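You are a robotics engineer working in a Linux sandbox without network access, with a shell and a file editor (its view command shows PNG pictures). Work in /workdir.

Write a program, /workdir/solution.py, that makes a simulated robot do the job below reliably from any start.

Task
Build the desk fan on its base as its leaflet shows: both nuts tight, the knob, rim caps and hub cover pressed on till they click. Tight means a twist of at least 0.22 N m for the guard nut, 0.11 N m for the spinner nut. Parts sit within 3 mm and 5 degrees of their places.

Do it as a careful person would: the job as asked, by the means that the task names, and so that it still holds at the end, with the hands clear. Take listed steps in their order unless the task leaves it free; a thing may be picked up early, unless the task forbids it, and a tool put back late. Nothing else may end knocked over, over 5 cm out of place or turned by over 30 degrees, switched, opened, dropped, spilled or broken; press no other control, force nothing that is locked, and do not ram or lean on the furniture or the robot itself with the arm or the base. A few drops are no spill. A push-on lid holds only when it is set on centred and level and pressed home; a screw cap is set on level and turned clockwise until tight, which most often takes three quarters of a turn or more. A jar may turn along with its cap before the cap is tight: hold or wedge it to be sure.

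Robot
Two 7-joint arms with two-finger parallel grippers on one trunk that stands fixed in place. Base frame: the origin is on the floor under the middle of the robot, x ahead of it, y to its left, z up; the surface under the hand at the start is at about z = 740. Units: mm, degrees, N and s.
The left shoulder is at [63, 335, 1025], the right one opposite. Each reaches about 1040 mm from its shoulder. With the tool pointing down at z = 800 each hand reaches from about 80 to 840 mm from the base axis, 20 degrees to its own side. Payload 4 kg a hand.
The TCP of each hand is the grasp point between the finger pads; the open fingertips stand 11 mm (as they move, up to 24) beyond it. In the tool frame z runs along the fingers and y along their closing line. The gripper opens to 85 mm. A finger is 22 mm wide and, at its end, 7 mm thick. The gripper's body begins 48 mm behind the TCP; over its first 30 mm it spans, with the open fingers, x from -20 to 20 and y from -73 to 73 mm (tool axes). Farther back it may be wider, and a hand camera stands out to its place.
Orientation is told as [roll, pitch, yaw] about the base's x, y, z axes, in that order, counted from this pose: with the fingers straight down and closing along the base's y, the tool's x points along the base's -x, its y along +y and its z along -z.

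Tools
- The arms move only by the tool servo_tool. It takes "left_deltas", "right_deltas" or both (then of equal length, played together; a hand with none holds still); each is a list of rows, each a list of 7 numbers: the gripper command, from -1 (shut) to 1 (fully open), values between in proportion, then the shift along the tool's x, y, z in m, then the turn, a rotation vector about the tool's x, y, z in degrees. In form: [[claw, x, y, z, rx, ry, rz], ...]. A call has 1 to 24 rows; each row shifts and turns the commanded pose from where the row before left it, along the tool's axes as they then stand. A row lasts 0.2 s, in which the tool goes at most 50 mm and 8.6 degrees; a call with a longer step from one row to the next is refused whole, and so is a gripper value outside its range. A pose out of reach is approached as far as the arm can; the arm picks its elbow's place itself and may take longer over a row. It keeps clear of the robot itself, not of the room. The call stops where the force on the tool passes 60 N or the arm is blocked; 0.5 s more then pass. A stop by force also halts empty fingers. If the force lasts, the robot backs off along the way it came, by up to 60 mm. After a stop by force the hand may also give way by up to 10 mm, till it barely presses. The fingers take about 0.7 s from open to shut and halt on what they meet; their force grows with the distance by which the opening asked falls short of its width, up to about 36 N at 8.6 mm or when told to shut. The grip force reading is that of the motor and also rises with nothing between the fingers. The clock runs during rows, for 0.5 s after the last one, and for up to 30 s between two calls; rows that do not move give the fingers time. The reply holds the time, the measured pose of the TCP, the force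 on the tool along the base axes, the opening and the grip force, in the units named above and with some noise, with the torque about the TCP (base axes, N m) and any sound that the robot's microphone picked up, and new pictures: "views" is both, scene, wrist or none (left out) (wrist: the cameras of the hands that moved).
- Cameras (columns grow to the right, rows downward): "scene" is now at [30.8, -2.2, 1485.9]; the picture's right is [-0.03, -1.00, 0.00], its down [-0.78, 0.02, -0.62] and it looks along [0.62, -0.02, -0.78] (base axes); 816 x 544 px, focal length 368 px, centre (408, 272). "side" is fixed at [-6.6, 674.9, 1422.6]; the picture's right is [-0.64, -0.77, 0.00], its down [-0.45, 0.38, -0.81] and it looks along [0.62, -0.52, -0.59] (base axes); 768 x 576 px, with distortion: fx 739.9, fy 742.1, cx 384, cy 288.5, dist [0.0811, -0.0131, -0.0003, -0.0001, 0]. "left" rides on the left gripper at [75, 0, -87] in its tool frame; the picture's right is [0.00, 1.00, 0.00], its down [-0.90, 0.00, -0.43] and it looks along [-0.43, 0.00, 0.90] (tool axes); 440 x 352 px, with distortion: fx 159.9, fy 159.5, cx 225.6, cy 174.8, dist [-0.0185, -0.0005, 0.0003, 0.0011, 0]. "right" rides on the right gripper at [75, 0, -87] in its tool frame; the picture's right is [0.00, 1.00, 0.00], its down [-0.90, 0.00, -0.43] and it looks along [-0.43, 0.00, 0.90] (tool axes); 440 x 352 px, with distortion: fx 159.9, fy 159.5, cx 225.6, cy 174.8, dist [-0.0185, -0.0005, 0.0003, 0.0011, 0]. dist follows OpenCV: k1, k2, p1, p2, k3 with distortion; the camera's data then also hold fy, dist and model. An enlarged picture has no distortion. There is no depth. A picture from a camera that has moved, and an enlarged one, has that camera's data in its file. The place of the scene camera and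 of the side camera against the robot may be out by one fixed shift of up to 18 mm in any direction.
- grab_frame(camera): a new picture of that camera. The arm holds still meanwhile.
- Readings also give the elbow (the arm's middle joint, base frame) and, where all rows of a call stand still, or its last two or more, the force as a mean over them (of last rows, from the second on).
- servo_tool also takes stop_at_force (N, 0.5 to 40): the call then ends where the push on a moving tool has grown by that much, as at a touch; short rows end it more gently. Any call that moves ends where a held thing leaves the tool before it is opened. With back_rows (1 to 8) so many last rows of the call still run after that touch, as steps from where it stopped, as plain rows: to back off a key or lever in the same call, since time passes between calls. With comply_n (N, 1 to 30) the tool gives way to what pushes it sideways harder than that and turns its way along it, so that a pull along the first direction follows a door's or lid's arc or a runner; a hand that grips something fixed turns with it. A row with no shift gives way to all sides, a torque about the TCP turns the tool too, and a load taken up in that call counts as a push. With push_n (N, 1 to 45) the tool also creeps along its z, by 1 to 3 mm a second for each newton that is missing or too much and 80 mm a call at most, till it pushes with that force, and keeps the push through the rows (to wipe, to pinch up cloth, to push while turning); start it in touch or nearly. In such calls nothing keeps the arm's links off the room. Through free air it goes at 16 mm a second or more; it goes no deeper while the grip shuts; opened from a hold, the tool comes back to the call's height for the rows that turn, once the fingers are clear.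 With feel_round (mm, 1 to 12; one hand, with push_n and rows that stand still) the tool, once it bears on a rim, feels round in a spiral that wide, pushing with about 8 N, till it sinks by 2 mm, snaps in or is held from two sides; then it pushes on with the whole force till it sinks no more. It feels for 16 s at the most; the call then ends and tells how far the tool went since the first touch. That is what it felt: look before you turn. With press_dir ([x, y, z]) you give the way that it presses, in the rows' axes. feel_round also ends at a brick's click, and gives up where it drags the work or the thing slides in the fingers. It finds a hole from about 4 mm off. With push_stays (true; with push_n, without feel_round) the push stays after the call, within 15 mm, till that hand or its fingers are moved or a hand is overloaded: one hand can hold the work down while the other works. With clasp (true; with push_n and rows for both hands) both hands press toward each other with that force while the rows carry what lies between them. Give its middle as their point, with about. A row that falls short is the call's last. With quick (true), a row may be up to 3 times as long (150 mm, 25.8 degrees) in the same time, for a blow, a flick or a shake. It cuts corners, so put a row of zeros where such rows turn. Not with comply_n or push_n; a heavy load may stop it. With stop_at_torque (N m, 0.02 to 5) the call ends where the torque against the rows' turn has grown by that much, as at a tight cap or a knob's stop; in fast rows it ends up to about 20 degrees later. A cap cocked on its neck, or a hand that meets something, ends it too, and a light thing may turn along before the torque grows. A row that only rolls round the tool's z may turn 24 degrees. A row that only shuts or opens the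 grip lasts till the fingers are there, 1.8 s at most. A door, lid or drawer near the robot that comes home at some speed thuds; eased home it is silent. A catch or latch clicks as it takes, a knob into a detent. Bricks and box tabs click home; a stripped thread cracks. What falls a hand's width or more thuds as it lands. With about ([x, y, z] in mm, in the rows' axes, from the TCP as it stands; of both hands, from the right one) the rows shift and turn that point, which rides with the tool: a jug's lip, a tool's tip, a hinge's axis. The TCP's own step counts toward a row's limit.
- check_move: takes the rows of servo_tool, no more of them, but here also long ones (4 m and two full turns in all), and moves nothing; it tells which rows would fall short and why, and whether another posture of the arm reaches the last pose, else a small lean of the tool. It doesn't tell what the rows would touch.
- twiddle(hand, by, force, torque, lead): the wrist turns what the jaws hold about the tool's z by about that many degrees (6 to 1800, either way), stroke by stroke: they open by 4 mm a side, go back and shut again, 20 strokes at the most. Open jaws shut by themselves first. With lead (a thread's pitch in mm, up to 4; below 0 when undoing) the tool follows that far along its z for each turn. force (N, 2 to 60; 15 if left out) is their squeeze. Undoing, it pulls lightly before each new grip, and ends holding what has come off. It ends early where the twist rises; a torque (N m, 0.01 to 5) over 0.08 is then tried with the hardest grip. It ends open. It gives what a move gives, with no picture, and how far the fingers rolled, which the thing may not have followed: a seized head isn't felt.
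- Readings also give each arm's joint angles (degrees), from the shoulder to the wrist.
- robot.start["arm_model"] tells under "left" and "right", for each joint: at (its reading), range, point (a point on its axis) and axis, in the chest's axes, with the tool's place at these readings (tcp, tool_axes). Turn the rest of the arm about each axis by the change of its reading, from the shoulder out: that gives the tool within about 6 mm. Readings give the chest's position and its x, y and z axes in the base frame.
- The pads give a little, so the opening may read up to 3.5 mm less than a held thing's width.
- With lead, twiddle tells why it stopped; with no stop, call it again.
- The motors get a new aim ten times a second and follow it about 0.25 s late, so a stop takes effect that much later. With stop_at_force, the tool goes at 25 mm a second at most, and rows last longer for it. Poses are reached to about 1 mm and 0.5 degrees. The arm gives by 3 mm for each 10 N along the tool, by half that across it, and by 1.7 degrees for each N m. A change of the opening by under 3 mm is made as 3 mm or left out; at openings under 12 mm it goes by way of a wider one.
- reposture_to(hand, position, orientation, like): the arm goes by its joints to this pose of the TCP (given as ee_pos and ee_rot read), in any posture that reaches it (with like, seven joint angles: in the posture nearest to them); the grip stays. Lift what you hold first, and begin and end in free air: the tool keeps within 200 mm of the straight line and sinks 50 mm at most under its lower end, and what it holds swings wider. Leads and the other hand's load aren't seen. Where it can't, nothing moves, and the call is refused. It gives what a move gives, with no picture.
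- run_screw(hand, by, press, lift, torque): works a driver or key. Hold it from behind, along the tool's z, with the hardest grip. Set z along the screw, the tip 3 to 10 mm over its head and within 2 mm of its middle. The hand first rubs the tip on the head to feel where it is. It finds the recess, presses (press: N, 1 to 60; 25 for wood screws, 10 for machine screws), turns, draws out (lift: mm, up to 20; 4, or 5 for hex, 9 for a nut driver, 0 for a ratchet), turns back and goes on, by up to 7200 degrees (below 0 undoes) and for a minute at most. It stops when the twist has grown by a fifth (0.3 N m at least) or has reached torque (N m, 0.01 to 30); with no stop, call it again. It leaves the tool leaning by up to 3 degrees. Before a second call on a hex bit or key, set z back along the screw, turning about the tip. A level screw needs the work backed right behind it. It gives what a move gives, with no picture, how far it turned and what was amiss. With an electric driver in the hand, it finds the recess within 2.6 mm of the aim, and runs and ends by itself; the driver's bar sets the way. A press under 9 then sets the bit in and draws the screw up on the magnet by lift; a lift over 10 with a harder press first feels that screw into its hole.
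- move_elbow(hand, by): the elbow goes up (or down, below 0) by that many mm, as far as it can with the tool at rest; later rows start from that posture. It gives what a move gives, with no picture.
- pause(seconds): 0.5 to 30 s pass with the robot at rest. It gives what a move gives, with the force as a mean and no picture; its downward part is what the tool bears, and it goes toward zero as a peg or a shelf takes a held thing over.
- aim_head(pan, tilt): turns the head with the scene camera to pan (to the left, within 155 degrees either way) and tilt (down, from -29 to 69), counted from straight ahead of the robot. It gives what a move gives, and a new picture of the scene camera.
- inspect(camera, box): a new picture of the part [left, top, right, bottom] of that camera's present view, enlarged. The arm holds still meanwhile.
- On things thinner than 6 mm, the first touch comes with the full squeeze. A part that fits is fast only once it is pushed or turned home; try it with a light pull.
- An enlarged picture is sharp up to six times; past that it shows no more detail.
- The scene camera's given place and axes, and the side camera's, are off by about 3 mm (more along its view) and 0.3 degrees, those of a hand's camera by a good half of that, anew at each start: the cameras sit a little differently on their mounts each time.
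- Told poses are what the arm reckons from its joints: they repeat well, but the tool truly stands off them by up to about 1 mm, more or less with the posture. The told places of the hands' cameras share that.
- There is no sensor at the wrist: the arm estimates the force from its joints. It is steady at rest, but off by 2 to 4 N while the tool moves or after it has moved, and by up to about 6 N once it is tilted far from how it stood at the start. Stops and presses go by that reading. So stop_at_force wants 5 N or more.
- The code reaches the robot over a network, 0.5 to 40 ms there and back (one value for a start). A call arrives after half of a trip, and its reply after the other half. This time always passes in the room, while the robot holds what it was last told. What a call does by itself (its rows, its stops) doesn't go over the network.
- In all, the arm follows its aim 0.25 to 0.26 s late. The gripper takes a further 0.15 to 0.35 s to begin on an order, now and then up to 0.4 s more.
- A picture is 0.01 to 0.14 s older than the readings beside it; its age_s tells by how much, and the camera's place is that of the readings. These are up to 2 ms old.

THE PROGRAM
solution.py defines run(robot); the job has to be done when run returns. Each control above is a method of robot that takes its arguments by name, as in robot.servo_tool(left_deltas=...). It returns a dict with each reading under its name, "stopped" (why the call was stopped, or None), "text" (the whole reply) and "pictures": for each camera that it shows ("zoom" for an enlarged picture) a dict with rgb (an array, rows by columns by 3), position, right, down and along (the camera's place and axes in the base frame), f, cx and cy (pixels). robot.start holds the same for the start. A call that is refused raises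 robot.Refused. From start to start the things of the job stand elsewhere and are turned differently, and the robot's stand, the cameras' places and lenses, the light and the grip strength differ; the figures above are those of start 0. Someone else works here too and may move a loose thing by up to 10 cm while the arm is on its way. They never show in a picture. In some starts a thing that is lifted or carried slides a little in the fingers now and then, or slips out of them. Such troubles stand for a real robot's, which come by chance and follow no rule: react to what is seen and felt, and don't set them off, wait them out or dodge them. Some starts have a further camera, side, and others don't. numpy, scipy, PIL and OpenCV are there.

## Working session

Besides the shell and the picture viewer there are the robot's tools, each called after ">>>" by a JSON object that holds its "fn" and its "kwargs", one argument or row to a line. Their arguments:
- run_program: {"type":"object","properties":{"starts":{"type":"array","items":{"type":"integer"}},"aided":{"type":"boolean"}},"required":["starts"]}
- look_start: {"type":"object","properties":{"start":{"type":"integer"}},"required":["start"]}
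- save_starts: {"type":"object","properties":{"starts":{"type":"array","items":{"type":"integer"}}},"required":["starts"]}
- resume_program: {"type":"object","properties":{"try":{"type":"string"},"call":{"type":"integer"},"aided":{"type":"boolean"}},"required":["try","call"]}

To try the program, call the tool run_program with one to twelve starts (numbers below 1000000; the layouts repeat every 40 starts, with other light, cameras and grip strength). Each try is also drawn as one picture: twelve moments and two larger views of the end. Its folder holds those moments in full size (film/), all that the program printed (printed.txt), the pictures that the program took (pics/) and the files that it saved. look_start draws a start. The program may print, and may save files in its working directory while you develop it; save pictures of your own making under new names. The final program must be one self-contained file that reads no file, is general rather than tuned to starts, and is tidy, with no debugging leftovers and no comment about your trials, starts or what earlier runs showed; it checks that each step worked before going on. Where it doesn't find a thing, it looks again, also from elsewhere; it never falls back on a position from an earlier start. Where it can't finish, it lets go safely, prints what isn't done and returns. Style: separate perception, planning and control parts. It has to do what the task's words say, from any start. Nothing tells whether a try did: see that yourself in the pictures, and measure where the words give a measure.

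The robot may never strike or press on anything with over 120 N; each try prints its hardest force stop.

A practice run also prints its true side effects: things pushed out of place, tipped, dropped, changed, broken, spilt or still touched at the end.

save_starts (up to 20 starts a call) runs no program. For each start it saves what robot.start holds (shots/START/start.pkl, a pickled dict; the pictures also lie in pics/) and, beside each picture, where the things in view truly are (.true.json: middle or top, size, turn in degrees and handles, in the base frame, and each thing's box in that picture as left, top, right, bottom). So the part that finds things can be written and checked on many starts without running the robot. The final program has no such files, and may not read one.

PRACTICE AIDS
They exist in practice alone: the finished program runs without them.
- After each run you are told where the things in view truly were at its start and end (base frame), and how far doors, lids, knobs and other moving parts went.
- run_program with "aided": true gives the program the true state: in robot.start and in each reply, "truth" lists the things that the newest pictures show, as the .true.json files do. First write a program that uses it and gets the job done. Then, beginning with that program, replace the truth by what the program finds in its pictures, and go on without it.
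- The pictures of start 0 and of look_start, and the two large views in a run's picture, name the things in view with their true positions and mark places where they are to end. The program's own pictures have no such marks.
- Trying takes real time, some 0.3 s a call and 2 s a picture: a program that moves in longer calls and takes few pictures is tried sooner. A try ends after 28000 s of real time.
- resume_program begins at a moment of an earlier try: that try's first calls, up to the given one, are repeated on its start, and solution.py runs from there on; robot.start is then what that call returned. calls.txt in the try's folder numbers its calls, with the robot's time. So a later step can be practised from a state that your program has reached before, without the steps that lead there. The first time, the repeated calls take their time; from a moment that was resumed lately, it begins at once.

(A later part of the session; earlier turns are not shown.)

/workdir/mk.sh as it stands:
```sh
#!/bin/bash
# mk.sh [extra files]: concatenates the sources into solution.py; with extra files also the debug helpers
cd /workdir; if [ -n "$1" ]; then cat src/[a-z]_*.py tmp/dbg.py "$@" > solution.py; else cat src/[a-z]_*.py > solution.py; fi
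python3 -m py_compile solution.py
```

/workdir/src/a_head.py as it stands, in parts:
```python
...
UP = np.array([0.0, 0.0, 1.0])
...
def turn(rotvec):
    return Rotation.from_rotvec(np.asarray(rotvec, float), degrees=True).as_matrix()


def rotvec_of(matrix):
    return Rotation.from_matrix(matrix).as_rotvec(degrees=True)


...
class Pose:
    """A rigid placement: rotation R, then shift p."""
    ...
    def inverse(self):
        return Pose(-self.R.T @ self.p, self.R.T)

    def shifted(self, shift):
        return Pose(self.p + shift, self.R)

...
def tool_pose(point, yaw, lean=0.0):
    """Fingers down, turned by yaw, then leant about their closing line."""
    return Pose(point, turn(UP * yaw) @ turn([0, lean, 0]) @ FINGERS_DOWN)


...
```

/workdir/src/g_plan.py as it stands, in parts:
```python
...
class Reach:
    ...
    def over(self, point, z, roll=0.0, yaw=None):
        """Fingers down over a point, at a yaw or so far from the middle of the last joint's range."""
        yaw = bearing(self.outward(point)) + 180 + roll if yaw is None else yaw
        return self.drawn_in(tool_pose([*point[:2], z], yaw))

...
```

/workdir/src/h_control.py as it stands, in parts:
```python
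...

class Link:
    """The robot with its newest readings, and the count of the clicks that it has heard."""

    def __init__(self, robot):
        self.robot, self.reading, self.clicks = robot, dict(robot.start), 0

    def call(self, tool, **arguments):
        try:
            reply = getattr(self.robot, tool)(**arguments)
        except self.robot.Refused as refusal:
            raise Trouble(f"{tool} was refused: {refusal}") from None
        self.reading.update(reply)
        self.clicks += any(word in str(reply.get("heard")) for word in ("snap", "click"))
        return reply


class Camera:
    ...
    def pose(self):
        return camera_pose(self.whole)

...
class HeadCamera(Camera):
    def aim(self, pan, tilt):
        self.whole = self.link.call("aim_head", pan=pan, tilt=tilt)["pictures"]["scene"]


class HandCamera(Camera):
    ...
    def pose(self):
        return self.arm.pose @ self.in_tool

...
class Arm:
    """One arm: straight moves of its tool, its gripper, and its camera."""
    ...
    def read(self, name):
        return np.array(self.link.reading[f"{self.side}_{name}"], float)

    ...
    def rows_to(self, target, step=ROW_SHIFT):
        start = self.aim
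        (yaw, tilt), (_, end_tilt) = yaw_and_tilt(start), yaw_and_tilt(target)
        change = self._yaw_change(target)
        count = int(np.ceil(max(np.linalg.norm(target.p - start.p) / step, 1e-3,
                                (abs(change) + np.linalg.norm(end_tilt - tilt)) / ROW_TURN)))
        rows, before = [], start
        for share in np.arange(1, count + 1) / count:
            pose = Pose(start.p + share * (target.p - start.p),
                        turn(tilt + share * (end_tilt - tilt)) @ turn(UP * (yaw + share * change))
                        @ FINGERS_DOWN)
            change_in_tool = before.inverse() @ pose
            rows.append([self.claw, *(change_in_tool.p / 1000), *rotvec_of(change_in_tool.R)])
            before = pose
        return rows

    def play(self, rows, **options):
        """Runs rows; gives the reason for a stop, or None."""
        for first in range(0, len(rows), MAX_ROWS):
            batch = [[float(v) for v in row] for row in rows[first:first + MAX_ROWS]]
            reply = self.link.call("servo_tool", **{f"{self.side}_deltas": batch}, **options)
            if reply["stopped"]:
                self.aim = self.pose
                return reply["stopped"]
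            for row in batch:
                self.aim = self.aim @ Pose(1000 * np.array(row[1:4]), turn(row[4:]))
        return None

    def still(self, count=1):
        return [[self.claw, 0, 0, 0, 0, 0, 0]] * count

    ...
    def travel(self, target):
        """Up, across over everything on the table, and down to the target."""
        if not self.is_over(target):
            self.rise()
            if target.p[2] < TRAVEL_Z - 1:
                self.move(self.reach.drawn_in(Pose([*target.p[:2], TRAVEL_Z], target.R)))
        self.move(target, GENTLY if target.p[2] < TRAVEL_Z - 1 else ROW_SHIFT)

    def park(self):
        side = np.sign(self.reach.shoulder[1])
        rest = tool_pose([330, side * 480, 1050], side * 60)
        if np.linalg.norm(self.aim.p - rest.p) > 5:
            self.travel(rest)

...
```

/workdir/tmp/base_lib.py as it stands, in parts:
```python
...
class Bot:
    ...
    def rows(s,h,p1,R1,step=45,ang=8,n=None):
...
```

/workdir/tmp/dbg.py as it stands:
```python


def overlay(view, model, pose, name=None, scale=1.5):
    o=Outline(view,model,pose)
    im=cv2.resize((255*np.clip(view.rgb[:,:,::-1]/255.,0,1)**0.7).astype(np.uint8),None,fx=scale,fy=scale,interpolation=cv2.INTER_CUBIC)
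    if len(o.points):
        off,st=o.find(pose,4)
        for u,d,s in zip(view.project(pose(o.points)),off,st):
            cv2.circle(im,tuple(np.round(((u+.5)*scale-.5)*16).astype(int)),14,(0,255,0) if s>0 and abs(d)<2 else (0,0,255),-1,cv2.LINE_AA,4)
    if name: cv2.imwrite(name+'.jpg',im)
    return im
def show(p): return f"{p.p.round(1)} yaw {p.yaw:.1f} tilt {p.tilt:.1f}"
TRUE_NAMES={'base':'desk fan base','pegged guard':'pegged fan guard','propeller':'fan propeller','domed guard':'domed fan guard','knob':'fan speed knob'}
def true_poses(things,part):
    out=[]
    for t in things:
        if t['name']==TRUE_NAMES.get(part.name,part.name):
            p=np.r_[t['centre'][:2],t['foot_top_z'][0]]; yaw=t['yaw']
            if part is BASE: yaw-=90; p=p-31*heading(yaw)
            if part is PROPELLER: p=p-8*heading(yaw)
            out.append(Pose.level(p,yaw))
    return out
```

```bash
cd /workdir && cut -c1-190 runs/020_start1/printed.txt | sed -n 1,75p
```

```text
[  12.6 #6]    o001_locate_base_base [643.7  63.3 740. ] yaw -172.7 tilt 0.0 s 0.82 moved [ 3.7 -0.7  0. ] err [ 2.  -8.5  0. ] yaw 0.3 cpu 0.8
[  21.0 #9]    (move repeated) left [643.7  63.3 985. ] wrist 79
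[  21.0 #11]    o002_locate_base [640.4  71.3 740. ] yaw -173.2 tilt 0.0 s 0.91 moved [-3.3  8.  -0. ] err [-1.4 -0.5  0. ] yaw -0.2 cpu 0.1
[  21.0 #11]    loose [('pegged guard', [618.0, 278.0]), ('domed guard', [664.0, -286.0]), ('propeller', [560.0, -132.0]), ('hub cover', [532.0, -304.0]), ('guard nut', [658.0, 418.0]), ('kn
[  21.0 #11]    head mount [-8.9  2.5  2.1]
[  21.0 #11] draw_base_near
[  21.0 #11] take left base
[  32.8 #14]    o003_locate_base [642.7  71.4 740. ] yaw -173.2 tilt 0.0 s 0.90 moved [ 2.3  0.1 -0. ] err [ 0.9 -0.4  0. ] yaw -0.2 cpu 0.1
[  38.3 #16]    lowered left touch False at [ 0.4 -0.3 -0. ] F [-0.5 -2.2  1. ] foot 
[  39.4 #17]    gripped [641.7  71.  869.1] [-0.1  0.2 96.7] w 27.9 wrist -63 grasp [ -0.7  -0.  129.1]
[  48.2 #20]    servo_tool left stopped: touch | heard: None | p [419.9  21.5 868.9] F [-1.8 -0.4 -8. ] w 27.9
[  52.0 #22] calibrate right
[  59.9 #27]    o004_locate_base [419.9  21.7 740. ] yaw -173.4 tilt 0.0 s 0.88 moved [-0.5  0.4 -0. ] err [ 0.2 -1.1 -0. ] yaw -0.4 cpu 0.1
[  67.9 #32]    o005_locate_base [421.1  21.3 740. ] yaw -173.1 tilt 0.0 s 0.89 moved [ 1.1 -0.3 -0. ] err [ 1.3 -1.4 -0. ] yaw -0.1 cpu 0.1
[  71.8 #37]    o006_locate_base [420.7  21.7 739.9] yaw -173.1 tilt 0.0 s 0.86 moved [-0.4  0.4 -0. ] err [ 0.9 -1.1 -0.1] yaw -0.1 cpu 0.1
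[  71.8 #38]    mount [ 0.2 -0.4 -1.2] [-0.24, 0.05, 0.01] [420.2  21.7 739.9] yaw -173.1 tilt 0.0 err [ 0.5 -1.1 -0.1] yaw -0.1 gains [0.97, 0.97, 0.98]
[  71.8 #38] calibrate left
[  85.3 #44]    o007_locate_base [419.2  22.  739.9] yaw -173.2 tilt 0.1 s 0.98 moved [-1.1  0.3  0. ] err [-0.6 -0.8 -0.1] yaw -0.2 cpu 0.1
[  93.4 #49]    o008_locate_base [421.2  20.8 739.9] yaw -172.9 tilt 0.1 s 0.93 moved [ 2.  -1.2  0. ] err [ 1.4 -2.  -0.1] yaw 0.1 cpu 0.1
[  97.0 #54]    o009_locate_base [420.9  20.8 739.9] yaw -172.8 tilt 0.1 s 0.95 moved [-0.3 -0.   0. ] err [ 1.1 -2.  -0.1] yaw 0.2 cpu 0.1
[  97.0 #55]    mount [ 0.6 -1.1 -0.4] [-0.2, 0.1, 0.1] [420.   21.4 740. ] yaw -173.1 tilt 0.1 err [ 0.2 -1.4 -0. ] yaw -0.1 gains [0.94, 0.98, 1.0]
[  97.0 #55] take left knob 
[ 107.4 #59]    (move repeated) left [482. 522. 840.] wrist -16
[ 107.4 #60]    o010_locate_knob [493.  528.1 740. ] yaw 0.1 tilt 0.0 s 0.88 moved [11.   6.1  0. ] err [1.  0.1 0. ] cpu 0.0
[ 112.8 #62]    lowered left touch False at [ 0.4  0.1 -0.7] F [0.  0.7 0.4] foot 
[ 114.0 #63]    gripped [493.4 528.2 766.1] [  -0.1    0.  -160. ] w 27.5 wrist -19 grasp [-0.3 -0.  26.1]
[ 116.1 #64] put_on left knob
[ 121.2 #67]    o011_locate_base [420.1  21.3 739.9] yaw -173.2 tilt 0.0 s 0.96 moved [ 0.2 -0.  -0. ] err [ 0.3 -1.5 -0.1] yaw -0.2 cpu 0.1
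[ 124.9 #69]    o012_locate_held_knob [316.1   8.8 801.5] yaw 143.4 tilt 0.3 s 0.96 moved [ 0.8 -0.1  0. ] err [ 1.1 -1.2  0.5] cpu 0.0
[ 124.9 #69]    o013_locate_base [420.9  21.6 739.9] yaw -173.2 tilt 0.0 s 0.76 moved [ 0.8  0.2 -0. ] err [ 1.1 -1.2 -0.1] yaw -0.2 cpu 0.0
[ 128.5 #71]    servo_tool left stopped: touch | heard: None | p [316.1   8.9 795.7] F [-1.5 -0.5  2. ] w 27.5
[ 128.5 #71]    lowered left touch True at [ 0.4 -0.1  3.6] F [-1.5 -0.5  2. ] foot [316.7   9.   29.6]
[ 131.1 #73] press left knob
[ 134.4 #75]    servo_tool left stopped: touch | heard: None | p [316.5   9.  809.5] F [-1.3  0.5  1.2] w 0.0
[ 134.4 #75]    lowered left touch True at [ 0.3 -0.   6.1] F [-1.3  0.5  1.2] foot 
[ 135.9 #76]    push left [-2.1  2.4 15. ] p [316.6   8.9 809.3]
[ 137.2 #77]    push left [-2.8  3.3 19.5] p [316.7   8.9 809.2]
[ 138.6 #78]    push left [-3.4  4.3 23.9] p [316.7   8.9 809.2]
[ 139.9 #79]    servo_tool left stopped: None | heard: snap | p [316.5   9.1 808. ] F [-3.8  4.6 28.7] w 0.0
[ 139.9 #79]    push left [-3.8  4.6 28.7] p [316.5   9.1 808. ]
[ 143.8 #83]    o014_locate_base [420.5  21.3 739.9] yaw -173.2 tilt 0.1 s 1.00 moved [-0.4 -0.2 -0. ] err [ 0.7 -1.4 -0.1] yaw -0.2 cpu 0.1
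[ 143.8 #83]    o015_locate_seated_knob [315.9   8.9 767.7] yaw -173.2 tilt 0.0 s 0.86 moved [ 0.1  0.1 -0.6] err [-0.1 -1.1 -0.3] cpu 0.0
Fitted the knob.
[ 143.8 #83] take left pegged guard 
[ 151.5 #87]    o016_locate_pegged_guard [630.9 266.  744. ] yaw 5.8 tilt 0.0 s 0.29 moved [ 12.9 -12.    0. ] err [-17.1  -3.    0. ] yaw 2.8 cpu 0.7
Trouble: the pegged guard is not where it was.
[ 151.5 #87] free_hands
[ 159.3 #89] survey
[ 160.3 #92]    o017_locate_base [418.   21.5 739.9] yaw -173.1 tilt 0.1 s 0.78 moved [-2.5  0.1  0. ] err [-1.7 -1.3 -0.1] yaw -0.1 cpu 0.1
[ 160.3 #92]    loose [('pegged guard', [646.0, 270.0]), ('domed guard', [664.0, -286.0]), ('propeller', [560.0, -132.0]), ('hub cover', [532.0, -304.0]), ('guard nut', [658.0, 418.0]), ('sp
[ 166.0 #94]    (move repeated) left [418.   21.5 985. ] wrist -3
[ 166.0 #95]    o018_locate_base [420.2  20.9 739.9] yaw -173.2 tilt 0.1 s 0.98 moved [ 2.1 -0.6  0. ] err [ 0.4 -1.9 -0.1] yaw -0.2 cpu 0.1
[ 167.1 #97]    o019_locate_base [420.3  21.3 739.9] yaw -173.1 tilt 0.1 s 0.75 moved [ 0.2  0.5 -0. ] err [ 0.6 -1.5 -0.1] yaw -0.1 cpu 0.1
[ 167.1 #97]    o020_locate_seated_pegged_guard [424.9  20.1 843. ] yaw -167.1 tilt 4.7 s 0.02 moved [ 4.6 -1.3  2.8] err [-223.1 -248.9   99. ] yaw 9.9 cpu 0.2
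[ 167.1 #97] take left pegged guard 
[ 173.4 #100]    o021_locate_pegged_guard [648.5 267.7 744. ] yaw 3.5 tilt 0.0 s 0.95 moved [ 2.5 -2.3  0. ] err [ 0.5 -1.3  0. ] yaw 0.5 cpu 0.6
[ 175.9 #102]    (move repeated) left [643.6 346.9 844. ] wrist -9
[ 179.3 #103]    lowered left touch False at [-0.9  0.5 -0.6] F [-1.1 -0.1 -0.5] foot 
[ 180.6 #104]    gripped [642.5 347.4 789.1] [  -0.2   -0.2 -176.5] w 4.8 wrist -10 grasp [ 1.3 80.1 44.8]
[ 182.4 #105] set_down left
[ 193.7 #109]    servo_tool left stopped: touch | heard: None | p [617.4 420.1 788.8] F [-0.3  0.2  0.3] w 4.8
[ 193.7 #109]    lowered left touch True at [-1.5  0.   6. ] F [-0.3  0.2  0.3] foot [618.8 340.    4. ]
[ 196.5 #111] take left pegged guard 
[ 202.9 #115]    o022_locate_pegged_guard [617.3 341.5 744. ] yaw -0.5 tilt 0.0 s 0.98 moved [-2.7  1.5  0. ] err [ 0.3 -0.5  0. ] yaw 0.5 cpu 0.7
[ 207.9 #117]    lowered left touch False at [-1.6  0.6 -1.4] F [-3.3 -0.9  0.8] foot 
[ 209.3 #118]    gripped [614.9 262.6 788.4] [  0.1   0.1 179.4] w 4.8 wrist -6 grasp [  1.5 -79.   44.3]
[ 211.0 #119] put_on left pegged guard
[ 216.4 #122]    (move repeated) left [465.3  58.5 984.9] wrist -48
[ 216.4 #123]    o023_locate_base [420.4  20.9 739.9] yaw -173.3 tilt 0.1 s 0.97 moved [ 0.  -0.4  0. ] err [ 0.6 -1.9 -0.1] yaw -0.3 cpu 0.1
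[ 216.4 #124]    o024_locate_held_pegged_guard [543.6  67.1 940.8] yaw -81.4 tilt 0.4 s 0.91 moved [-0.9  1.4 -0. ] err [-0.4 -0.9  0.8] yaw 0.6 cpu 0.2
[ 226.5 #128]    servo_tool left stopped: touch | heard: None | p [344.5  12.5 887.2] F [ 0.3 -0.1  0.1] w 4.8
[ 226.5 #128]    lowered left touch True at [ 2.1 -1.5  5.7] F [ 0.3 -0.1  0.1] foot [422.9  19.8 103.9]
[ 231.3 #132]    o025_locate_base [420.4  21.4 739.9] yaw -173.0 tilt 0.1 s 0.94 moved [ 0.   0.6 -0. ] err [ 0.6 -1.3 -0.1] yaw -0.0 cpu 0.1
[ 231.3 #132]    o026_locate_seated_pegged_guard [422.5  20.9 842.1] yaw -172.6 tilt 5.0 s 0.92 moved [ 2.1 -0.6  1.9] err [-1.5 -1.1  6.1] yaw 0.4 cpu 0.2
Trouble: the pegged guard is not on its seat.
```

```bash
cd /workdir
cat > tmp/e20.py <<'EOF'


def run(robot):
    np.set_printoptions(suppress=True, precision=2, linewidth=200)
    link=Link(robot); L=Arm(link,'left'); R=Arm(link,'right')
    R.park()
    L.travel(L.reach.over([480,200],985))
    def test(row,n):
        a=L.pose
        for k in range(n): link.call('servo_tool',left_deltas=[[1.0]+row]*24)
        d=a.inverse()@L.pose; print(row,n*24,'asked',np.array(row)*n*24*[1000,1000,1000,1,1,1],'got',d.p,rotvec_of(d.R))
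    test([0.00004,0.00014,0.00026,0.04,0.014,0.14],3)
    test([-0.00004,-0.00014,-0.00026,-0.04,-0.014,-0.14],3)
    test([0.00044,0,0,0,0,0.44],1)
    test([-0.00044,0,0,0,0,-0.44],1)
    L.aim=L.pose
    for p,roll in (([540,-45],0),([540,-45],60),([540,-45],-60),([681,155],0),([681,155],-40),([660,335],0),([400,-100],0)):
        t=L.reach.over(p,985,roll); L.play(L.rows_to(t)+L.still())
        for k in range(3):
            m=L.pose.inverse()@t; print(p,roll,k,'miss',t.p-L.pose.p,rotvec_of(m.R),L.read('joint angles'),L.read('elbow'))
            if k==0: L.play(L.still(4))
            else: L.aim=L.pose; L.play(L.rows_to(t)+L.still())
    print(robot.start['arm_model']['left']['range'])
EOF
./mk.sh tmp/e20.py
```

```text
(no output)
```

>>> {"fn": "run_program", "kwargs": {
  "starts": [0],
  "aided": true
}}

```text
start 0: the program crashed; ended at 3 s after 1 calls; force stops 0; side effects: none; picture: runs/021_start0/film.png
truly, at the start (base frame, mm): desk fan base middle [599.0, 59.0, 818.0], turned -82.0 degrees; pegged fan guard middle [623.0, 307.0, 770.0], turned -82.0 degrees; fan propeller middle [545.0, -171.0, 757.0], turned -91.0 degrees; domed fan guard middle [640.0, -323.0, 767.0], turned -91.0 degrees; guard nut middle [657.0, 453.0, 750.0], turned -82.0 degrees; spinner nut middle [587.0, 443.0, 751.0], turned -82.0 degrees; rim cap middle [480.0, 371.0, 751.0], turned -82.0 degrees; rim cap middle [487.0, 322.0, 751.0], turned -82.0 degrees; rim cap middle [495.0, 273.0, 751.0], turned -82.0 degrees; rim cap middle [502.0, 223.0, 751.0], turned -82.0 degrees; hub cover middle [711.0, -127.0, 752.0], turned -105.0 degrees; fan speed knob middle [474.0, 429.0, 752.0], turned 113.0 degrees; fan nuts tray middle [587.0, 342.0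, 745.0], turned -82.0 degrees; fan blade tray middle [599.0, -250.0, 745.0], turned -91.0 degrees; teal t-shirt middle [864.0, 193.0, 788.0], its own corners (two of the hem, then the upper outer ends) [[770.0, 184.0, 749.0], [874.0, 212.0, 746.0], [783.0, 64.0, 756.0], [795.0, 252.0, 745.0]], the middle of its top edge [974.0, 160.0, 749.0], 12% lying open; laundry tub middle [872.0, 170.0, 782.0], turned -90.0 degrees
truly, at the end (base frame, mm): desk fan base middle [599.0, 59.0, 818.0], turned -82.0 degrees; pegged fan guard middle [623.0, 307.0, 770.0], turned -82.0 degrees; fan propeller middle [545.0, -171.0, 757.0], turned -91.0 degrees; domed fan guard middle [640.0, -323.0, 767.0], turned -91.0 degrees; guard nut middle [657.0, 453.0, 750.0], turned -82.0 degrees; spinner nut middle [587.0, 443.0, 751.0], turned -82.0 degrees; rim cap middle [480.0, 371.0, 751.0], turned -82.0 degrees; rim cap middle [487.0, 322.0, 751.0], turned -82.0 degrees; rim cap middle [495.0, 273.0, 751.0], turned -82.0 degrees; rim cap middle [502.0, 223.0, 751.0], turned -82.0 degrees; hub cover middle [711.0, -127.0, 752.0], turned -105.0 degrees; fan speed knob middle [474.0, 429.0, 752.0], turned 113.0 degrees; fan nuts tray middle [587.0, 342.0, 745.0], turned -82.0 degrees; stock card middle [90.0, -567.0, 851.0], turned -176.0 degrees; teal t-shirt middle [864.0, 193.0, 788.0], its own corners (two of the hem, then the upper outer ends) [[770.0, 184.0, 749.0], [874.0, 212.0, 746.0], [783.0, 64.0, 756.0], [795.0, 252.0, 745.0]], the middle of its top edge [974.0, 160.0, 749.0], 12% lying open; laundry tub middle [872.0, 170.0, 782.0], turned -90.0 degrees
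Traceback (most recent call last):
  File "solution.py", line 1717, in run
    L.travel(L.reach.over([480,200],985))
             ~~~~~~~~~~~~^^^^^^^^^^^^^^^
  File "solution.py", line 898, in over
    yaw = bearing(self.outward(point)) + 180 + roll if yaw is None else yaw
                  ~~~~~~~~~~~~^^^^^^^
  File "solution.py", line 882, in outward
    return unit((point - self.shoulder) * [1, 1, 0])
                 ~~~~~~^~~~~~~~~~~~~~~
ValueError: operands could not be broadcast together with shapes (2,) (3,)
```

```bash
cd /workdir && sed -i 's/over(\[480,200\]/over(np.array([480,200,0.])/; s/t=L.reach.over(p,985,roll)/t=L.reach.over(np.r_[p,0.],985,roll)/' tmp/e20.py && ./mk.sh tmp/e20.py
```

```text
(no output)
```

>>> {"fn": "run_program", "kwargs": {
  "starts": [0],
  "aided": true
}}

```text
start 0: the program ran to its end; ended at 93 s after 39 calls; force stops 0; side effects: none; picture: runs/022_start0/film.png
truly, at the start (base frame, mm): desk fan base middle [599.0, 59.0, 818.0], turned -82.0 degrees; pegged fan guard middle [623.0, 307.0, 770.0], turned -82.0 degrees; fan propeller middle [545.0, -171.0, 757.0], turned -91.0 degrees; domed fan guard middle [640.0, -323.0, 767.0], turned -91.0 degrees; guard nut middle [657.0, 453.0, 750.0], turned -82.0 degrees; spinner nut middle [587.0, 443.0, 751.0], turned -82.0 degrees; rim cap middle [480.0, 371.0, 751.0], turned -82.0 degrees; rim cap middle [487.0, 322.0, 751.0], turned -82.0 degrees; rim cap middle [495.0, 273.0, 751.0], turned -82.0 degrees; rim cap middle [502.0, 223.0, 751.0], turned -82.0 degrees; hub cover middle [711.0, -127.0, 752.0], turned -105.0 degrees; fan speed knob middle [474.0, 429.0, 752.0], turned 113.0 degrees; fan nuts tray middle [587.0, 342.0, 745.0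], turned -82.0 degrees; fan blade tray middle [599.0, -250.0, 745.0], turned -91.0 degrees; teal t-shirt middle [864.0, 193.0, 788.0], its own corners (two of the hem, then the upper outer ends) [[770.0, 184.0, 749.0], [874.0, 212.0, 746.0], [783.0, 64.0, 756.0], [795.0, 252.0, 745.0]], the middle of its top edge [974.0, 160.0, 749.0], 12% lying open; laundry tub middle [872.0, 170.0, 782.0], turned -90.0 degrees
truly, at the end (base frame, mm): desk fan base middle [599.0, 59.0, 818.0], turned -82.0 degrees; pegged fan guard middle [623.0, 307.0, 770.0], turned -82.0 degrees; fan propeller middle [545.0, -171.0, 757.0], turned -91.0 degrees; domed fan guard middle [640.0, -323.0, 767.0], turned -91.0 degrees; guard nut middle [657.0, 453.0, 750.0], turned -82.0 degrees; spinner nut middle [587.0, 443.0, 751.0], turned -82.0 degrees; rim cap middle [480.0, 371.0, 751.0], turned -82.0 degrees; rim cap middle [487.0, 322.0, 751.0], turned -82.0 degrees; rim cap middle [495.0, 273.0, 751.0], turned -82.0 degrees; rim cap middle [502.0, 223.0, 751.0], turned -82.0 degrees; hub cover middle [711.0, -127.0, 752.0], turned -105.0 degrees; fan speed knob middle [474.0, 429.0, 752.0], turned 113.0 degrees; stock card middle [90.0, -567.0, 851.0], turned -176.0 degrees; fan blade tray middle [599.0, -250.0, 745.0], turned -91.0 degrees
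 miss [ 0.1 -0.1  1. ] [0.   0.   0.01] [35.7 44.9 -5.5 50.7  3.9 84.5 -1.5] [ 304.1  161.  1323.2]
[540, -45] 0 2 miss [ 0.2 -0.1  0.1] [0.   0.   0.01] [35.7 44.9 -5.5 50.6  3.9 84.7 -1.5] [ 304.1  161.  1323.2]
[540, -45] 60 0 miss [-0.3  0.5  0.1] [-0.1  -0.1   0.11] [ 40.8  44.8   7.1  50.6  -4.9  84.9 -56.9] [ 287.9  140.  1323. ]
[540, -45] 60 1 miss [-0.3  0.4  0. ] [-0.1  -0.1   0.01] [ 40.7  44.8   7.   50.6  -4.9  84.9 -56.8] [ 287.9  140.  1323. ]
[540, -45] 60 2 miss [-0.3 -0.9  0. ] [-0.1  -0.1   0.01] [ 40.7  44.6   7.   50.8  -4.8  84.8 -56.7] [ 288.   141.1 1324. ]
[540, -45] -60 0 miss [-0.3  0.4  0.4] [ 0.2   0.1  -0.09] [ 31.   46.4 -18.1  49.6  13.   85.9  53.9] [ 322.9  178.9 1317. ]
[540, -45] -60 1 miss [-0.2  0.5  0.1] [0.2  0.1  0.01] [ 31.   46.3 -18.1  49.6  13.   85.9  53.9] [ 322.9  178.9 1317. ]
[540, -45] -60 2 miss [-0.2  0.5  0.2] [0.2  0.1  0.01] [ 31.   46.3 -18.1  49.6  13.   85.9  53.9] [ 322.9  178.9 1317. ]
[681, 155] 0 0 miss [ 1.  -0.8  0.1] [ 0.3  -0.4   0.01] [15.7 51.1  0.8 38.  -0.9 90.5  1. ] [ 376.9  247.1 1289. ]
[681, 155] 0 1 miss [ 1.2 -0.5 -0.2] [ 0.3  -0.5  -0.09] [15.7 51.   0.8 38.1 -0.9 90.5  1. ] [ 375.7  246.  1290. ]
[681, 155] 0 2 miss [-0.2 -0.2  0.8] [-0.1   0.2  -0.09] [15.9 52.1  1.  35.9 -0.7 92.2  0.9] [ 381.1  244.2 1283. ]
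[681, 155] -40 0 miss [-0.4 -0.3 -0.6] [ 0.1  -0.1   0.31] [13.9 52.2 -5.8 35.8  4.5 92.1 38.7] [ 384.1  255.  1282.9]
[681, 155] -40 1 miss [-0.3 -0.2 -0.6] [ 0.1  -0.1   0.41] [13.9 52.2 -5.7 35.8  4.4 92.1 38.6] [ 384.1  255.  1282.9]
[681, 155] -40 2 miss [-0.4 -0.2  0.4] [ 0.1  -0.1  -0.09] [13.9 52.2 -5.8 36.   4.5 92.  39. ] [ 384.  256. 1283.]
[660, 335] 0 0 miss [ 0.1  0.  -1. ] [-0.3   0.    0.07] [ 1.6 43.   4.9 53.7 -3.1 83.4  2.2] [ 348.   327.1 1331.9]
[660, 335] 0 1 miss [ 0.1  0.2 -1. ] [-0.3  -0.   -0.03] [ 1.6 43.   4.9 53.7 -3.  83.4  2.2] [ 348.   327.1 1331.9]
[660, 335] 0 2 miss [-0.7  0.2  0.1] [ 0.2   0.   -0.03] [ 1.3 43.3  4.7 53.4 -3.4 83.4  2.5] [ 349.   328.9 1331. ]
[400, -100] 0 0 miss [ 1.1 -0.2  1.4] [-0.2 -0.1  0.1] [ 45.6  35.8 -11.5  68.6   7.2  76.2  -4.7] [ 234.7  158.9 1366.9]
[400, -100] 0 1 miss [ 0.9 -0.6  1.3] [-0.2 -0.1  0.2] [ 45.6  35.7 -11.5  68.7   7.1  76.2  -4.6] [ 234.7  158.9 1366.9]
[400, -100] 0 2 miss [-0.4  0.1 -0.3] [ 0.2  0.2 -0.3] [ 45.3  36.1 -11.7  67.6   6.9  77.1  -3.8] [ 238.1  158.1 1365. ]
[[-175.0, 175.0], [-126.0, 126.0], [-175.0, 175.0], [2.0, 145.0], [-175.0, 175.0], [-117.0, 117.0], [-175.0, 175.0]]
```

```bash
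cd /workdir && cat runs/022_start0/printed.txt | head -12
```

```text
[4e-05, 0.00014, 0.00026, 0.04, 0.014, 0.14] 72 asked [ 2.88 10.08 18.72  2.88  1.01 10.08] got [-0.25  6.55 20.99] [ 2.88  0.77 10.08]
[-4e-05, -0.00014, -0.00026, -0.04, -0.014, -0.14] 72 asked [ -2.88 -10.08 -18.72  -2.88  -1.01 -10.08] got [ -0.7   -7.38 -21.45] [-2.88 -0.66 -9.59]
[0.00044, 0, 0, 0, 0, 0.44] 24 asked [10.56  0.    0.    0.    0.   10.56] got [9.8  1.29 0.18] [-0.29  0.09 10.2 ]
[-0.00044, 0, 0, 0, 0, -0.44] 24 asked [-10.56   0.     0.     0.     0.   -10.56] got [-9.43  0.45  0.2 ] [  0.01   0.14 -10.4 ]
[540, -45] 0 0 miss [0.  0.2 1.2] [0.   0.   0.01] [35.7 45.  -5.5 50.6  3.9 84.5 -1.5] [ 304.1  161.  1323.2]
[540, -45] 0 1 miss [ 0.1 -0.1  1. ] [0.   0.   0.01] [35.7 44.9 -5.5 50.7  3.9 84.5 -1.5] [ 304.1  161.  1323.2]
[540, -45] 0 2 miss [ 0.2 -0.1  0.1] [0.   0.   0.01] [35.7 44.9 -5.5 50.6  3.9 84.7 -1.5] [ 304.1  161.  1323.2]
[540, -45] 60 0 miss [-0.3  0.5  0.1] [-0.1  -0.1   0.11] [ 40.8  44.8   7.1  50.6  -4.9  84.9 -56.9] [ 287.9  140.  1323. ]
[540, -45] 60 1 miss [-0.3  0.4  0. ] [-0.1  -0.1   0.01] [ 40.7  44.8   7.   50.6  -4.9  84.9 -56.8] [ 287.9  140.  1323. ]
[540, -45] 60 2 miss [-0.3 -0.9  0. ] [-0.1  -0.1   0.01] [ 40.7  44.6   7.   50.8  -4.8  84.8 -56.7] [ 288.   141.1 1324. ]
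[540, -45] -60 0 miss [-0.3  0.4  0.4] [ 0.2   0.1  -0.09] [ 31.   46.4 -18.1  49.6  13.   85.9  53.9] [ 322.9  178.9 1317. ]
[540, -45] -60 1 miss [-0.2  0.5  0.1] [0.2  0.1  0.01] [ 31.   46.3 -18.1  49.6  13.   85.9  53.9] [ 322.9  178.9 1317. ]
```

```bash
cd /workdir && python3 - <<'EOF'
p='/workdir/src/h_control.py'; s=open(p).read()
old=s[s.index("            change_in_tool = before.inverse() @ pose"):s.index("        return rows\n")]
s=s.replace(old,"""            change_in_tool = before.inverse() @ pose
            rows.append([self.claw, *np.round(change_in_tool.p / 1000, 4),
                         *np.round(rotvec_of(change_in_tool.R), 2)])
            before = before @ row_motion(rows[-1])
""")
s=s.replace("self.aim = self.aim @ Pose(1000 * np.array(row[1:4]), turn(row[4:]))","self.aim = self.aim @ row_motion(row)")
s=s.replace('''class Link:''','''def row_motion(row):
    """The motion that a row asks for. The robot takes rows to 0.1 mm and 0.01 degrees."""
    return Pose(1000 * np.array(row[1:4]), turn(row[4:]))


class Link:''')
open(p,'w').write(s)
EOF
cat > tmp/e21.py <<'EOF'


def run(robot):
    np.set_printoptions(suppress=True, precision=1, linewidth=200)
    link=Link(robot); L=Arm(link,'left'); R=Arm(link,'right')
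    rng=np.random.default_rng(int(L.pose.p[0]))
    def go(a,t,step=45):
        s=a.play(a.rows_to(t,step)+a.still()); return f"{a.pose.p-a.aim.p}{rotvec_of(a.pose.R@a.aim.R.T)}"+(' STOP' if s else '')
    for a,b in ((L,R),(R,L)):
        side=np.sign(b.reach.shoulder[1]); go(b,tool_pose([330, side * 480, 1050], side * 60))
        for k in range(8):
            p=np.array([rng.uniform(330,600),rng.uniform(-130,130),0]); t=a.reach.over(p,1060,rng.uniform(-130,130))
            out=[go(a,t),go(a,t.shifted(-UP*45),12),go(a,t.shifted(-UP*55),2.5),go(a,t.shifted(-UP*65),2.5)]
            print(a.side,t.p[:2].round(),round(a.wrist),' | '.join(out))
            go(a,t)
EOF
./mk.sh tmp/e21.py
```

```text
(no output)
```

>>> {"fn": "run_program", "kwargs": {
  "starts": [0],
  "aided": true
}}

```text
start 0: the program ran to its end; ended at 148 s after 84 calls; force stops 0; side effects: none; picture: runs/023_start0/film.png
truly, at the start (base frame, mm): desk fan base middle [599.0, 59.0, 818.0], turned -82.0 degrees; pegged fan guard middle [623.0, 307.0, 770.0], turned -82.0 degrees; fan propeller middle [545.0, -171.0, 757.0], turned -91.0 degrees; domed fan guard middle [640.0, -323.0, 767.0], turned -91.0 degrees; guard nut middle [657.0, 453.0, 750.0], turned -82.0 degrees; spinner nut middle [587.0, 443.0, 751.0], turned -82.0 degrees; rim cap middle [480.0, 371.0, 751.0], turned -82.0 degrees; rim cap middle [487.0, 322.0, 751.0], turned -82.0 degrees; rim cap middle [495.0, 273.0, 751.0], turned -82.0 degrees; rim cap middle [502.0, 223.0, 751.0], turned -82.0 degrees; hub cover middle [711.0, -127.0, 752.0], turned -105.0 degrees; fan speed knob middle [474.0, 429.0, 752.0], turned 113.0 degrees; fan nuts tray middle [587.0, 342.0, 745.0], turned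 -82.0 degrees; fan blade tray middle [599.0, -250.0, 745.0], turned -91.0 degrees; teal t-shirt middle [864.0, 193.0, 788.0], its own corners (two of the hem, then the upper outer ends) [[770.0, 184.0, 749.0], [874.0, 212.0, 746.0], [783.0, 64.0, 756.0], [795.0, 252.0, 745.0]], the middle of its top edge [974.0, 160.0, 749.0], 12% lying open; laundry tub middle [872.0, 170.0, 782.0], turned -90.0 degrees
truly, at the end (base frame, mm): desk fan base middle [599.0, 59.0, 818.0], turned -82.0 degrees; pegged fan guard middle [623.0, 307.0, 770.0], turned -82.0 degrees; fan propeller middle [545.0, -171.0, 757.0], turned -91.0 degrees; domed fan guard middle [640.0, -323.0, 767.0], turned -91.0 degrees; guard nut middle [657.0, 453.0, 750.0], turned -82.0 degrees; spinner nut middle [587.0, 443.0, 751.0], turned -82.0 degrees; rim cap middle [480.0, 371.0, 751.0], turned -82.0 degrees; rim cap middle [487.0, 322.0, 751.0], turned -82.0 degrees; rim cap middle [495.0, 273.0, 751.0], turned -82.0 degrees; rim cap middle [502.0, 223.0, 751.0], turned -82.0 degrees; hub cover middle [711.0, -127.0, 752.0], turned -105.0 degrees; fan speed knob middle [474.0, 429.0, 752.0], turned 113.0 degrees; fan blade tray middle [599.0, -250.0, 745.0], turned -91.0 degrees; fan nuts tray middle [587.0, 342.0, 745.0], turned -82.0 degrees; desk fan leaflet middle [881.0, -224.0, 873.0], turned -88.0 degrees
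  0.4][-0.1  0.  -0.1] | [-0.4 -0.  -0.1][-0.2  0.1 -0. ] | [-0.3  0.   0. ][-0.1  0.  -0. ] | [-0.1  0.3  0.1][-0.1  0.  -0. ]
left [482. -34.] 112 [-0.4  0.1  0. ][-0.1  0.  -0. ] | [-0.3  0.  -0.5][ 0.   0.  -0.1] | [0.1 0.4 0.1][ 0.   0.  -0.1] | [-0.   0.3  0.3][ 0.   0.  -0.1]
left [457. -65.] 118 [-0.5  0.2  0.3][-0.  -0.1 -0. ] | [-0.3  0.1 -0.4][ 0.   0.  -0.1] | [0.  0.3 0.2][ 0.   0.  -0.1] | [-0.5  0.1  0. ][ 0.   0.  -0.1]
left [510. -57.] -84 [-0.6 -0.3 -0.4][ 0.1 -0.1  0.1] | [-0.1  0.2 -0.3][ 0.1 -0.1  0.2] | [-0.1  0.1  0.4][ 0.1 -0.1  0.2] | [-0.2 -0.1  0.2][ 0.1 -0.1  0.2]
left [413. 124.] -55 [-0.6  0.4  0.1][ 0.1 -0.1  0.3] | [-0.4  0.3  0.1][ 0.2 -0.1  0.1] | [-0.4 -0.1  0.3][ 0.2 -0.1  0.1] | [ 0.  -0.3 -0.1][ 0.2 -0.1  0.1]
left [549. -69.] -85 [-0.   0.   0.1][-0.  -0.   0.3] | [-0.2 -0.4 -0.4][-0.  -0.   0.3] | [-0.4  0.5  0.3][ 0.1 -0.1 -0.2] | [ 0.4 -0.1  0.1][ 0.1 -0.1 -0.1]
left [357. -65.] 6 [0.1 0.1 0.7][-0.2 -0.1 -0.1] | [-0.5  0.8  0.2][-0.1  0.  -0.2] | [-0.6  0.5  0. ][-0.1  0.  -0.2] | [-0.1 -0.1  0.4][-0.1  0.  -0.2]
left [585. -24.] 64 [ 0.2  0.6 -0.8][-0.2  0.2 -0. ] | [-0.8 -0.4  0.4][-0.1  0.2 -0.2] | [ 0.1 -0.2  0.3][-0.1  0.2 -0.2] | [ 0.  -0.3 -0.2][-0.1  0.2 -0.2]
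right [562. -16.] -106 [-0.1 -0.1 -0.1][-0.2  0.1 -0. ] | [-0.2 -0.   0.1][-0.2  0.1  0.1] | [ 0.  -0.3 -0. ][-0.2  0.1  0.1] | [-0.1 -0.5 -0.5][-0.2  0.1  0.1]
right [342. -17.] -8 [ 0.1 -0.6  0.3][ 0.1 -0.1  0.1] | [-0.  -0.6 -0.3][ 0.1 -0.1  0. ] | [-0.  -0.4 -0.1][ 0.1 -0.1  0. ] | [ 0.2 -0.3 -0.5][ 0.1 -0.1  0. ]
right [ 369. -122.] -51 [-0.1 -0.1  0.2][ 0.  -0.  -0.2] | [ 0.1 -0.5  0. ][ 0.  -0.  -0.1] | [-0.  -0.2  0.3][ 0.  -0.  -0.1] | [ 0.3 -0.1  0. ][ 0.  -0.  -0.1]
right [440.  98.] -90 [-0.3  0.4 -0.5][-0.1 -0.1 -0.1] | [-0.1 -0.1 -0.3][-0.1 -0.1 -0.1] | [-0.1 -0.   0.2][-0.1 -0.1 -0.1] | [-0.1 -0.4 -0.3][-0.1 -0.1 -0.1]
right [ 384. -110.] -18 [ 0.1 -0.3  0.2][ 0.1  0.1 -0.1] | [0.4 0.3 0. ][ 0.   0.2 -0.1] | [0.1 0.3 0.2][ 0.   0.2 -0.1] | [0.2 0.6 0.2][ 0.   0.2 -0.1]
right [478. -78.] 61 [ 0.5 -0.3 -0. ][-0.   0.1  0. ] | [ 0.  -0.1  0.6][-0.   0.1 -0.1] | [ 0.2  0.4 -0.2][-0.   0.2 -0.1] | [ 0.2 -0.6 -0.2][-0.   0.2 -0.1]
right [423. -75.] 18 [ 0.  -0.1  0.5][ 0.1 -0.2 -0. ] | [ 0.  -0.2 -0.2][ 0.1 -0.2  0.1] | [ 0.2 -0.  -0.1][ 0.1 -0.2  0.1] | [ 0.1  0.1 -0.3][ 0.1 -0.2  0.1]
right [556. -26.] 8 [-0.2  0.6 -0.3][-0.1  0.1 -0.1] | [ 0.1  0.3 -0.2][-0.1  0.  -0. ] | [-0.2  0.4 -0.1][-0.1  0.  -0. ] | [-0.2  0.1 -0.2][-0.1  0.  -0. ]
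```

```bash
cd /workdir && cat runs/023_start0/printed.txt | head -8
```

```text
left [499. -94.] 102 [-0.7 -0.6  0.4][-0.1  0.  -0.1] | [-0.4 -0.  -0.1][-0.2  0.1 -0. ] | [-0.3  0.   0. ][-0.1  0.  -0. ] | [-0.1  0.3  0.1][-0.1  0.  -0. ]
left [482. -34.] 112 [-0.4  0.1  0. ][-0.1  0.  -0. ] | [-0.3  0.  -0.5][ 0.   0.  -0.1] | [0.1 0.4 0.1][ 0.   0.  -0.1] | [-0.   0.3  0.3][ 0.   0.  -0.1]
left [457. -65.] 118 [-0.5  0.2  0.3][-0.  -0.1 -0. ] | [-0.3  0.1 -0.4][ 0.   0.  -0.1] | [0.  0.3 0.2][ 0.   0.  -0.1] | [-0.5  0.1  0. ][ 0.   0.  -0.1]
left [510. -57.] -84 [-0.6 -0.3 -0.4][ 0.1 -0.1  0.1] | [-0.1  0.2 -0.3][ 0.1 -0.1  0.2] | [-0.1  0.1  0.4][ 0.1 -0.1  0.2] | [-0.2 -0.1  0.2][ 0.1 -0.1  0.2]
left [413. 124.] -55 [-0.6  0.4  0.1][ 0.1 -0.1  0.3] | [-0.4  0.3  0.1][ 0.2 -0.1  0.1] | [-0.4 -0.1  0.3][ 0.2 -0.1  0.1] | [ 0.  -0.3 -0.1][ 0.2 -0.1  0.1]
left [549. -69.] -85 [-0.   0.   0.1][-0.  -0.   0.3] | [-0.2 -0.4 -0.4][-0.  -0.   0.3] | [-0.4  0.5  0.3][ 0.1 -0.1 -0.2] | [ 0.4 -0.1  0.1][ 0.1 -0.1 -0.1]
left [357. -65.] 6 [0.1 0.1 0.7][-0.2 -0.1 -0.1] | [-0.5  0.8  0.2][-0.1  0.  -0.2] | [-0.6  0.5  0. ][-0.1  0.  -0.2] | [-0.1 -0.1  0.4][-0.1  0.  -0.2]
left [585. -24.] 64 [ 0.2  0.6 -0.8][-0.2  0.2 -0. ] | [-0.8 -0.4  0.4][-0.1  0.2 -0.2] | [ 0.1 -0.2  0.3][-0.1  0.2 -0.2] | [ 0.  -0.3 -0.2][-0.1  0.2 -0.2]
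```

```bash
cd /workdir && cat tmp/mont.py; ls runs/020_start0 | head -20; cd runs/020_start0; python3 ../../tmp/mont.py ../../tmp/m.png 3 0.75 o043* o046* o041* o029* o062* o059* o037* o060* o032*
```

```text
import cv2, numpy as np, sys
def montage(files, out, cols=3, scale=1.0, labels=None):
    ims=[]
    for i,f in enumerate(files):
        im=cv2.imread(f) if isinstance(f,str) else f.copy()
        im=cv2.resize(im,None,fx=scale,fy=scale,interpolation=cv2.INTER_AREA if scale<1 else cv2.INTER_CUBIC)
        cv2.putText(im,str(labels[i]) if labels else (f[-22:] if isinstance(f,str) else str(i)),(4,16),0,0.5,(0,255,255),1)
        ims.append(im)
    h=max(i.shape[0] for i in ims); w=max(i.shape[1] for i in ims)
    rows=(len(ims)+cols-1)//cols
    M=np.zeros((rows*h,cols*w,3),np.uint8)
    for k,im in enumerate(ims):
        M[(k//cols)*h:(k//cols)*h+im.shape[0],(k%cols)*w:(k%cols)*w+im.shape[1]]=im
    cv2.imwrite(out,M)
if __name__=="__main__":
    montage(sys.argv[4:],sys.argv[1],int(sys.argv[2]),float(sys.argv[3]))
calls.txt
film
film.png
o001_locate_base_base.jpg
o002_locate_base.jpg
o003_locate_base.jpg
o004_locate_base.jpg
o005_locate_base.jpg
o006_locate_base.jpg
o007_locate_base.jpg
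o008_locate_base.jpg
o009_locate_base.jpg
o010_locate_knob.jpg
o011_locate_base.jpg
o012_locate_base.jpg
o013_locate_base.jpg
o014_locate_seated_knob.jpg
o015_locate_knob.jpg
o016_locate_base.jpg
o017_locate_held_knob.jpg
```

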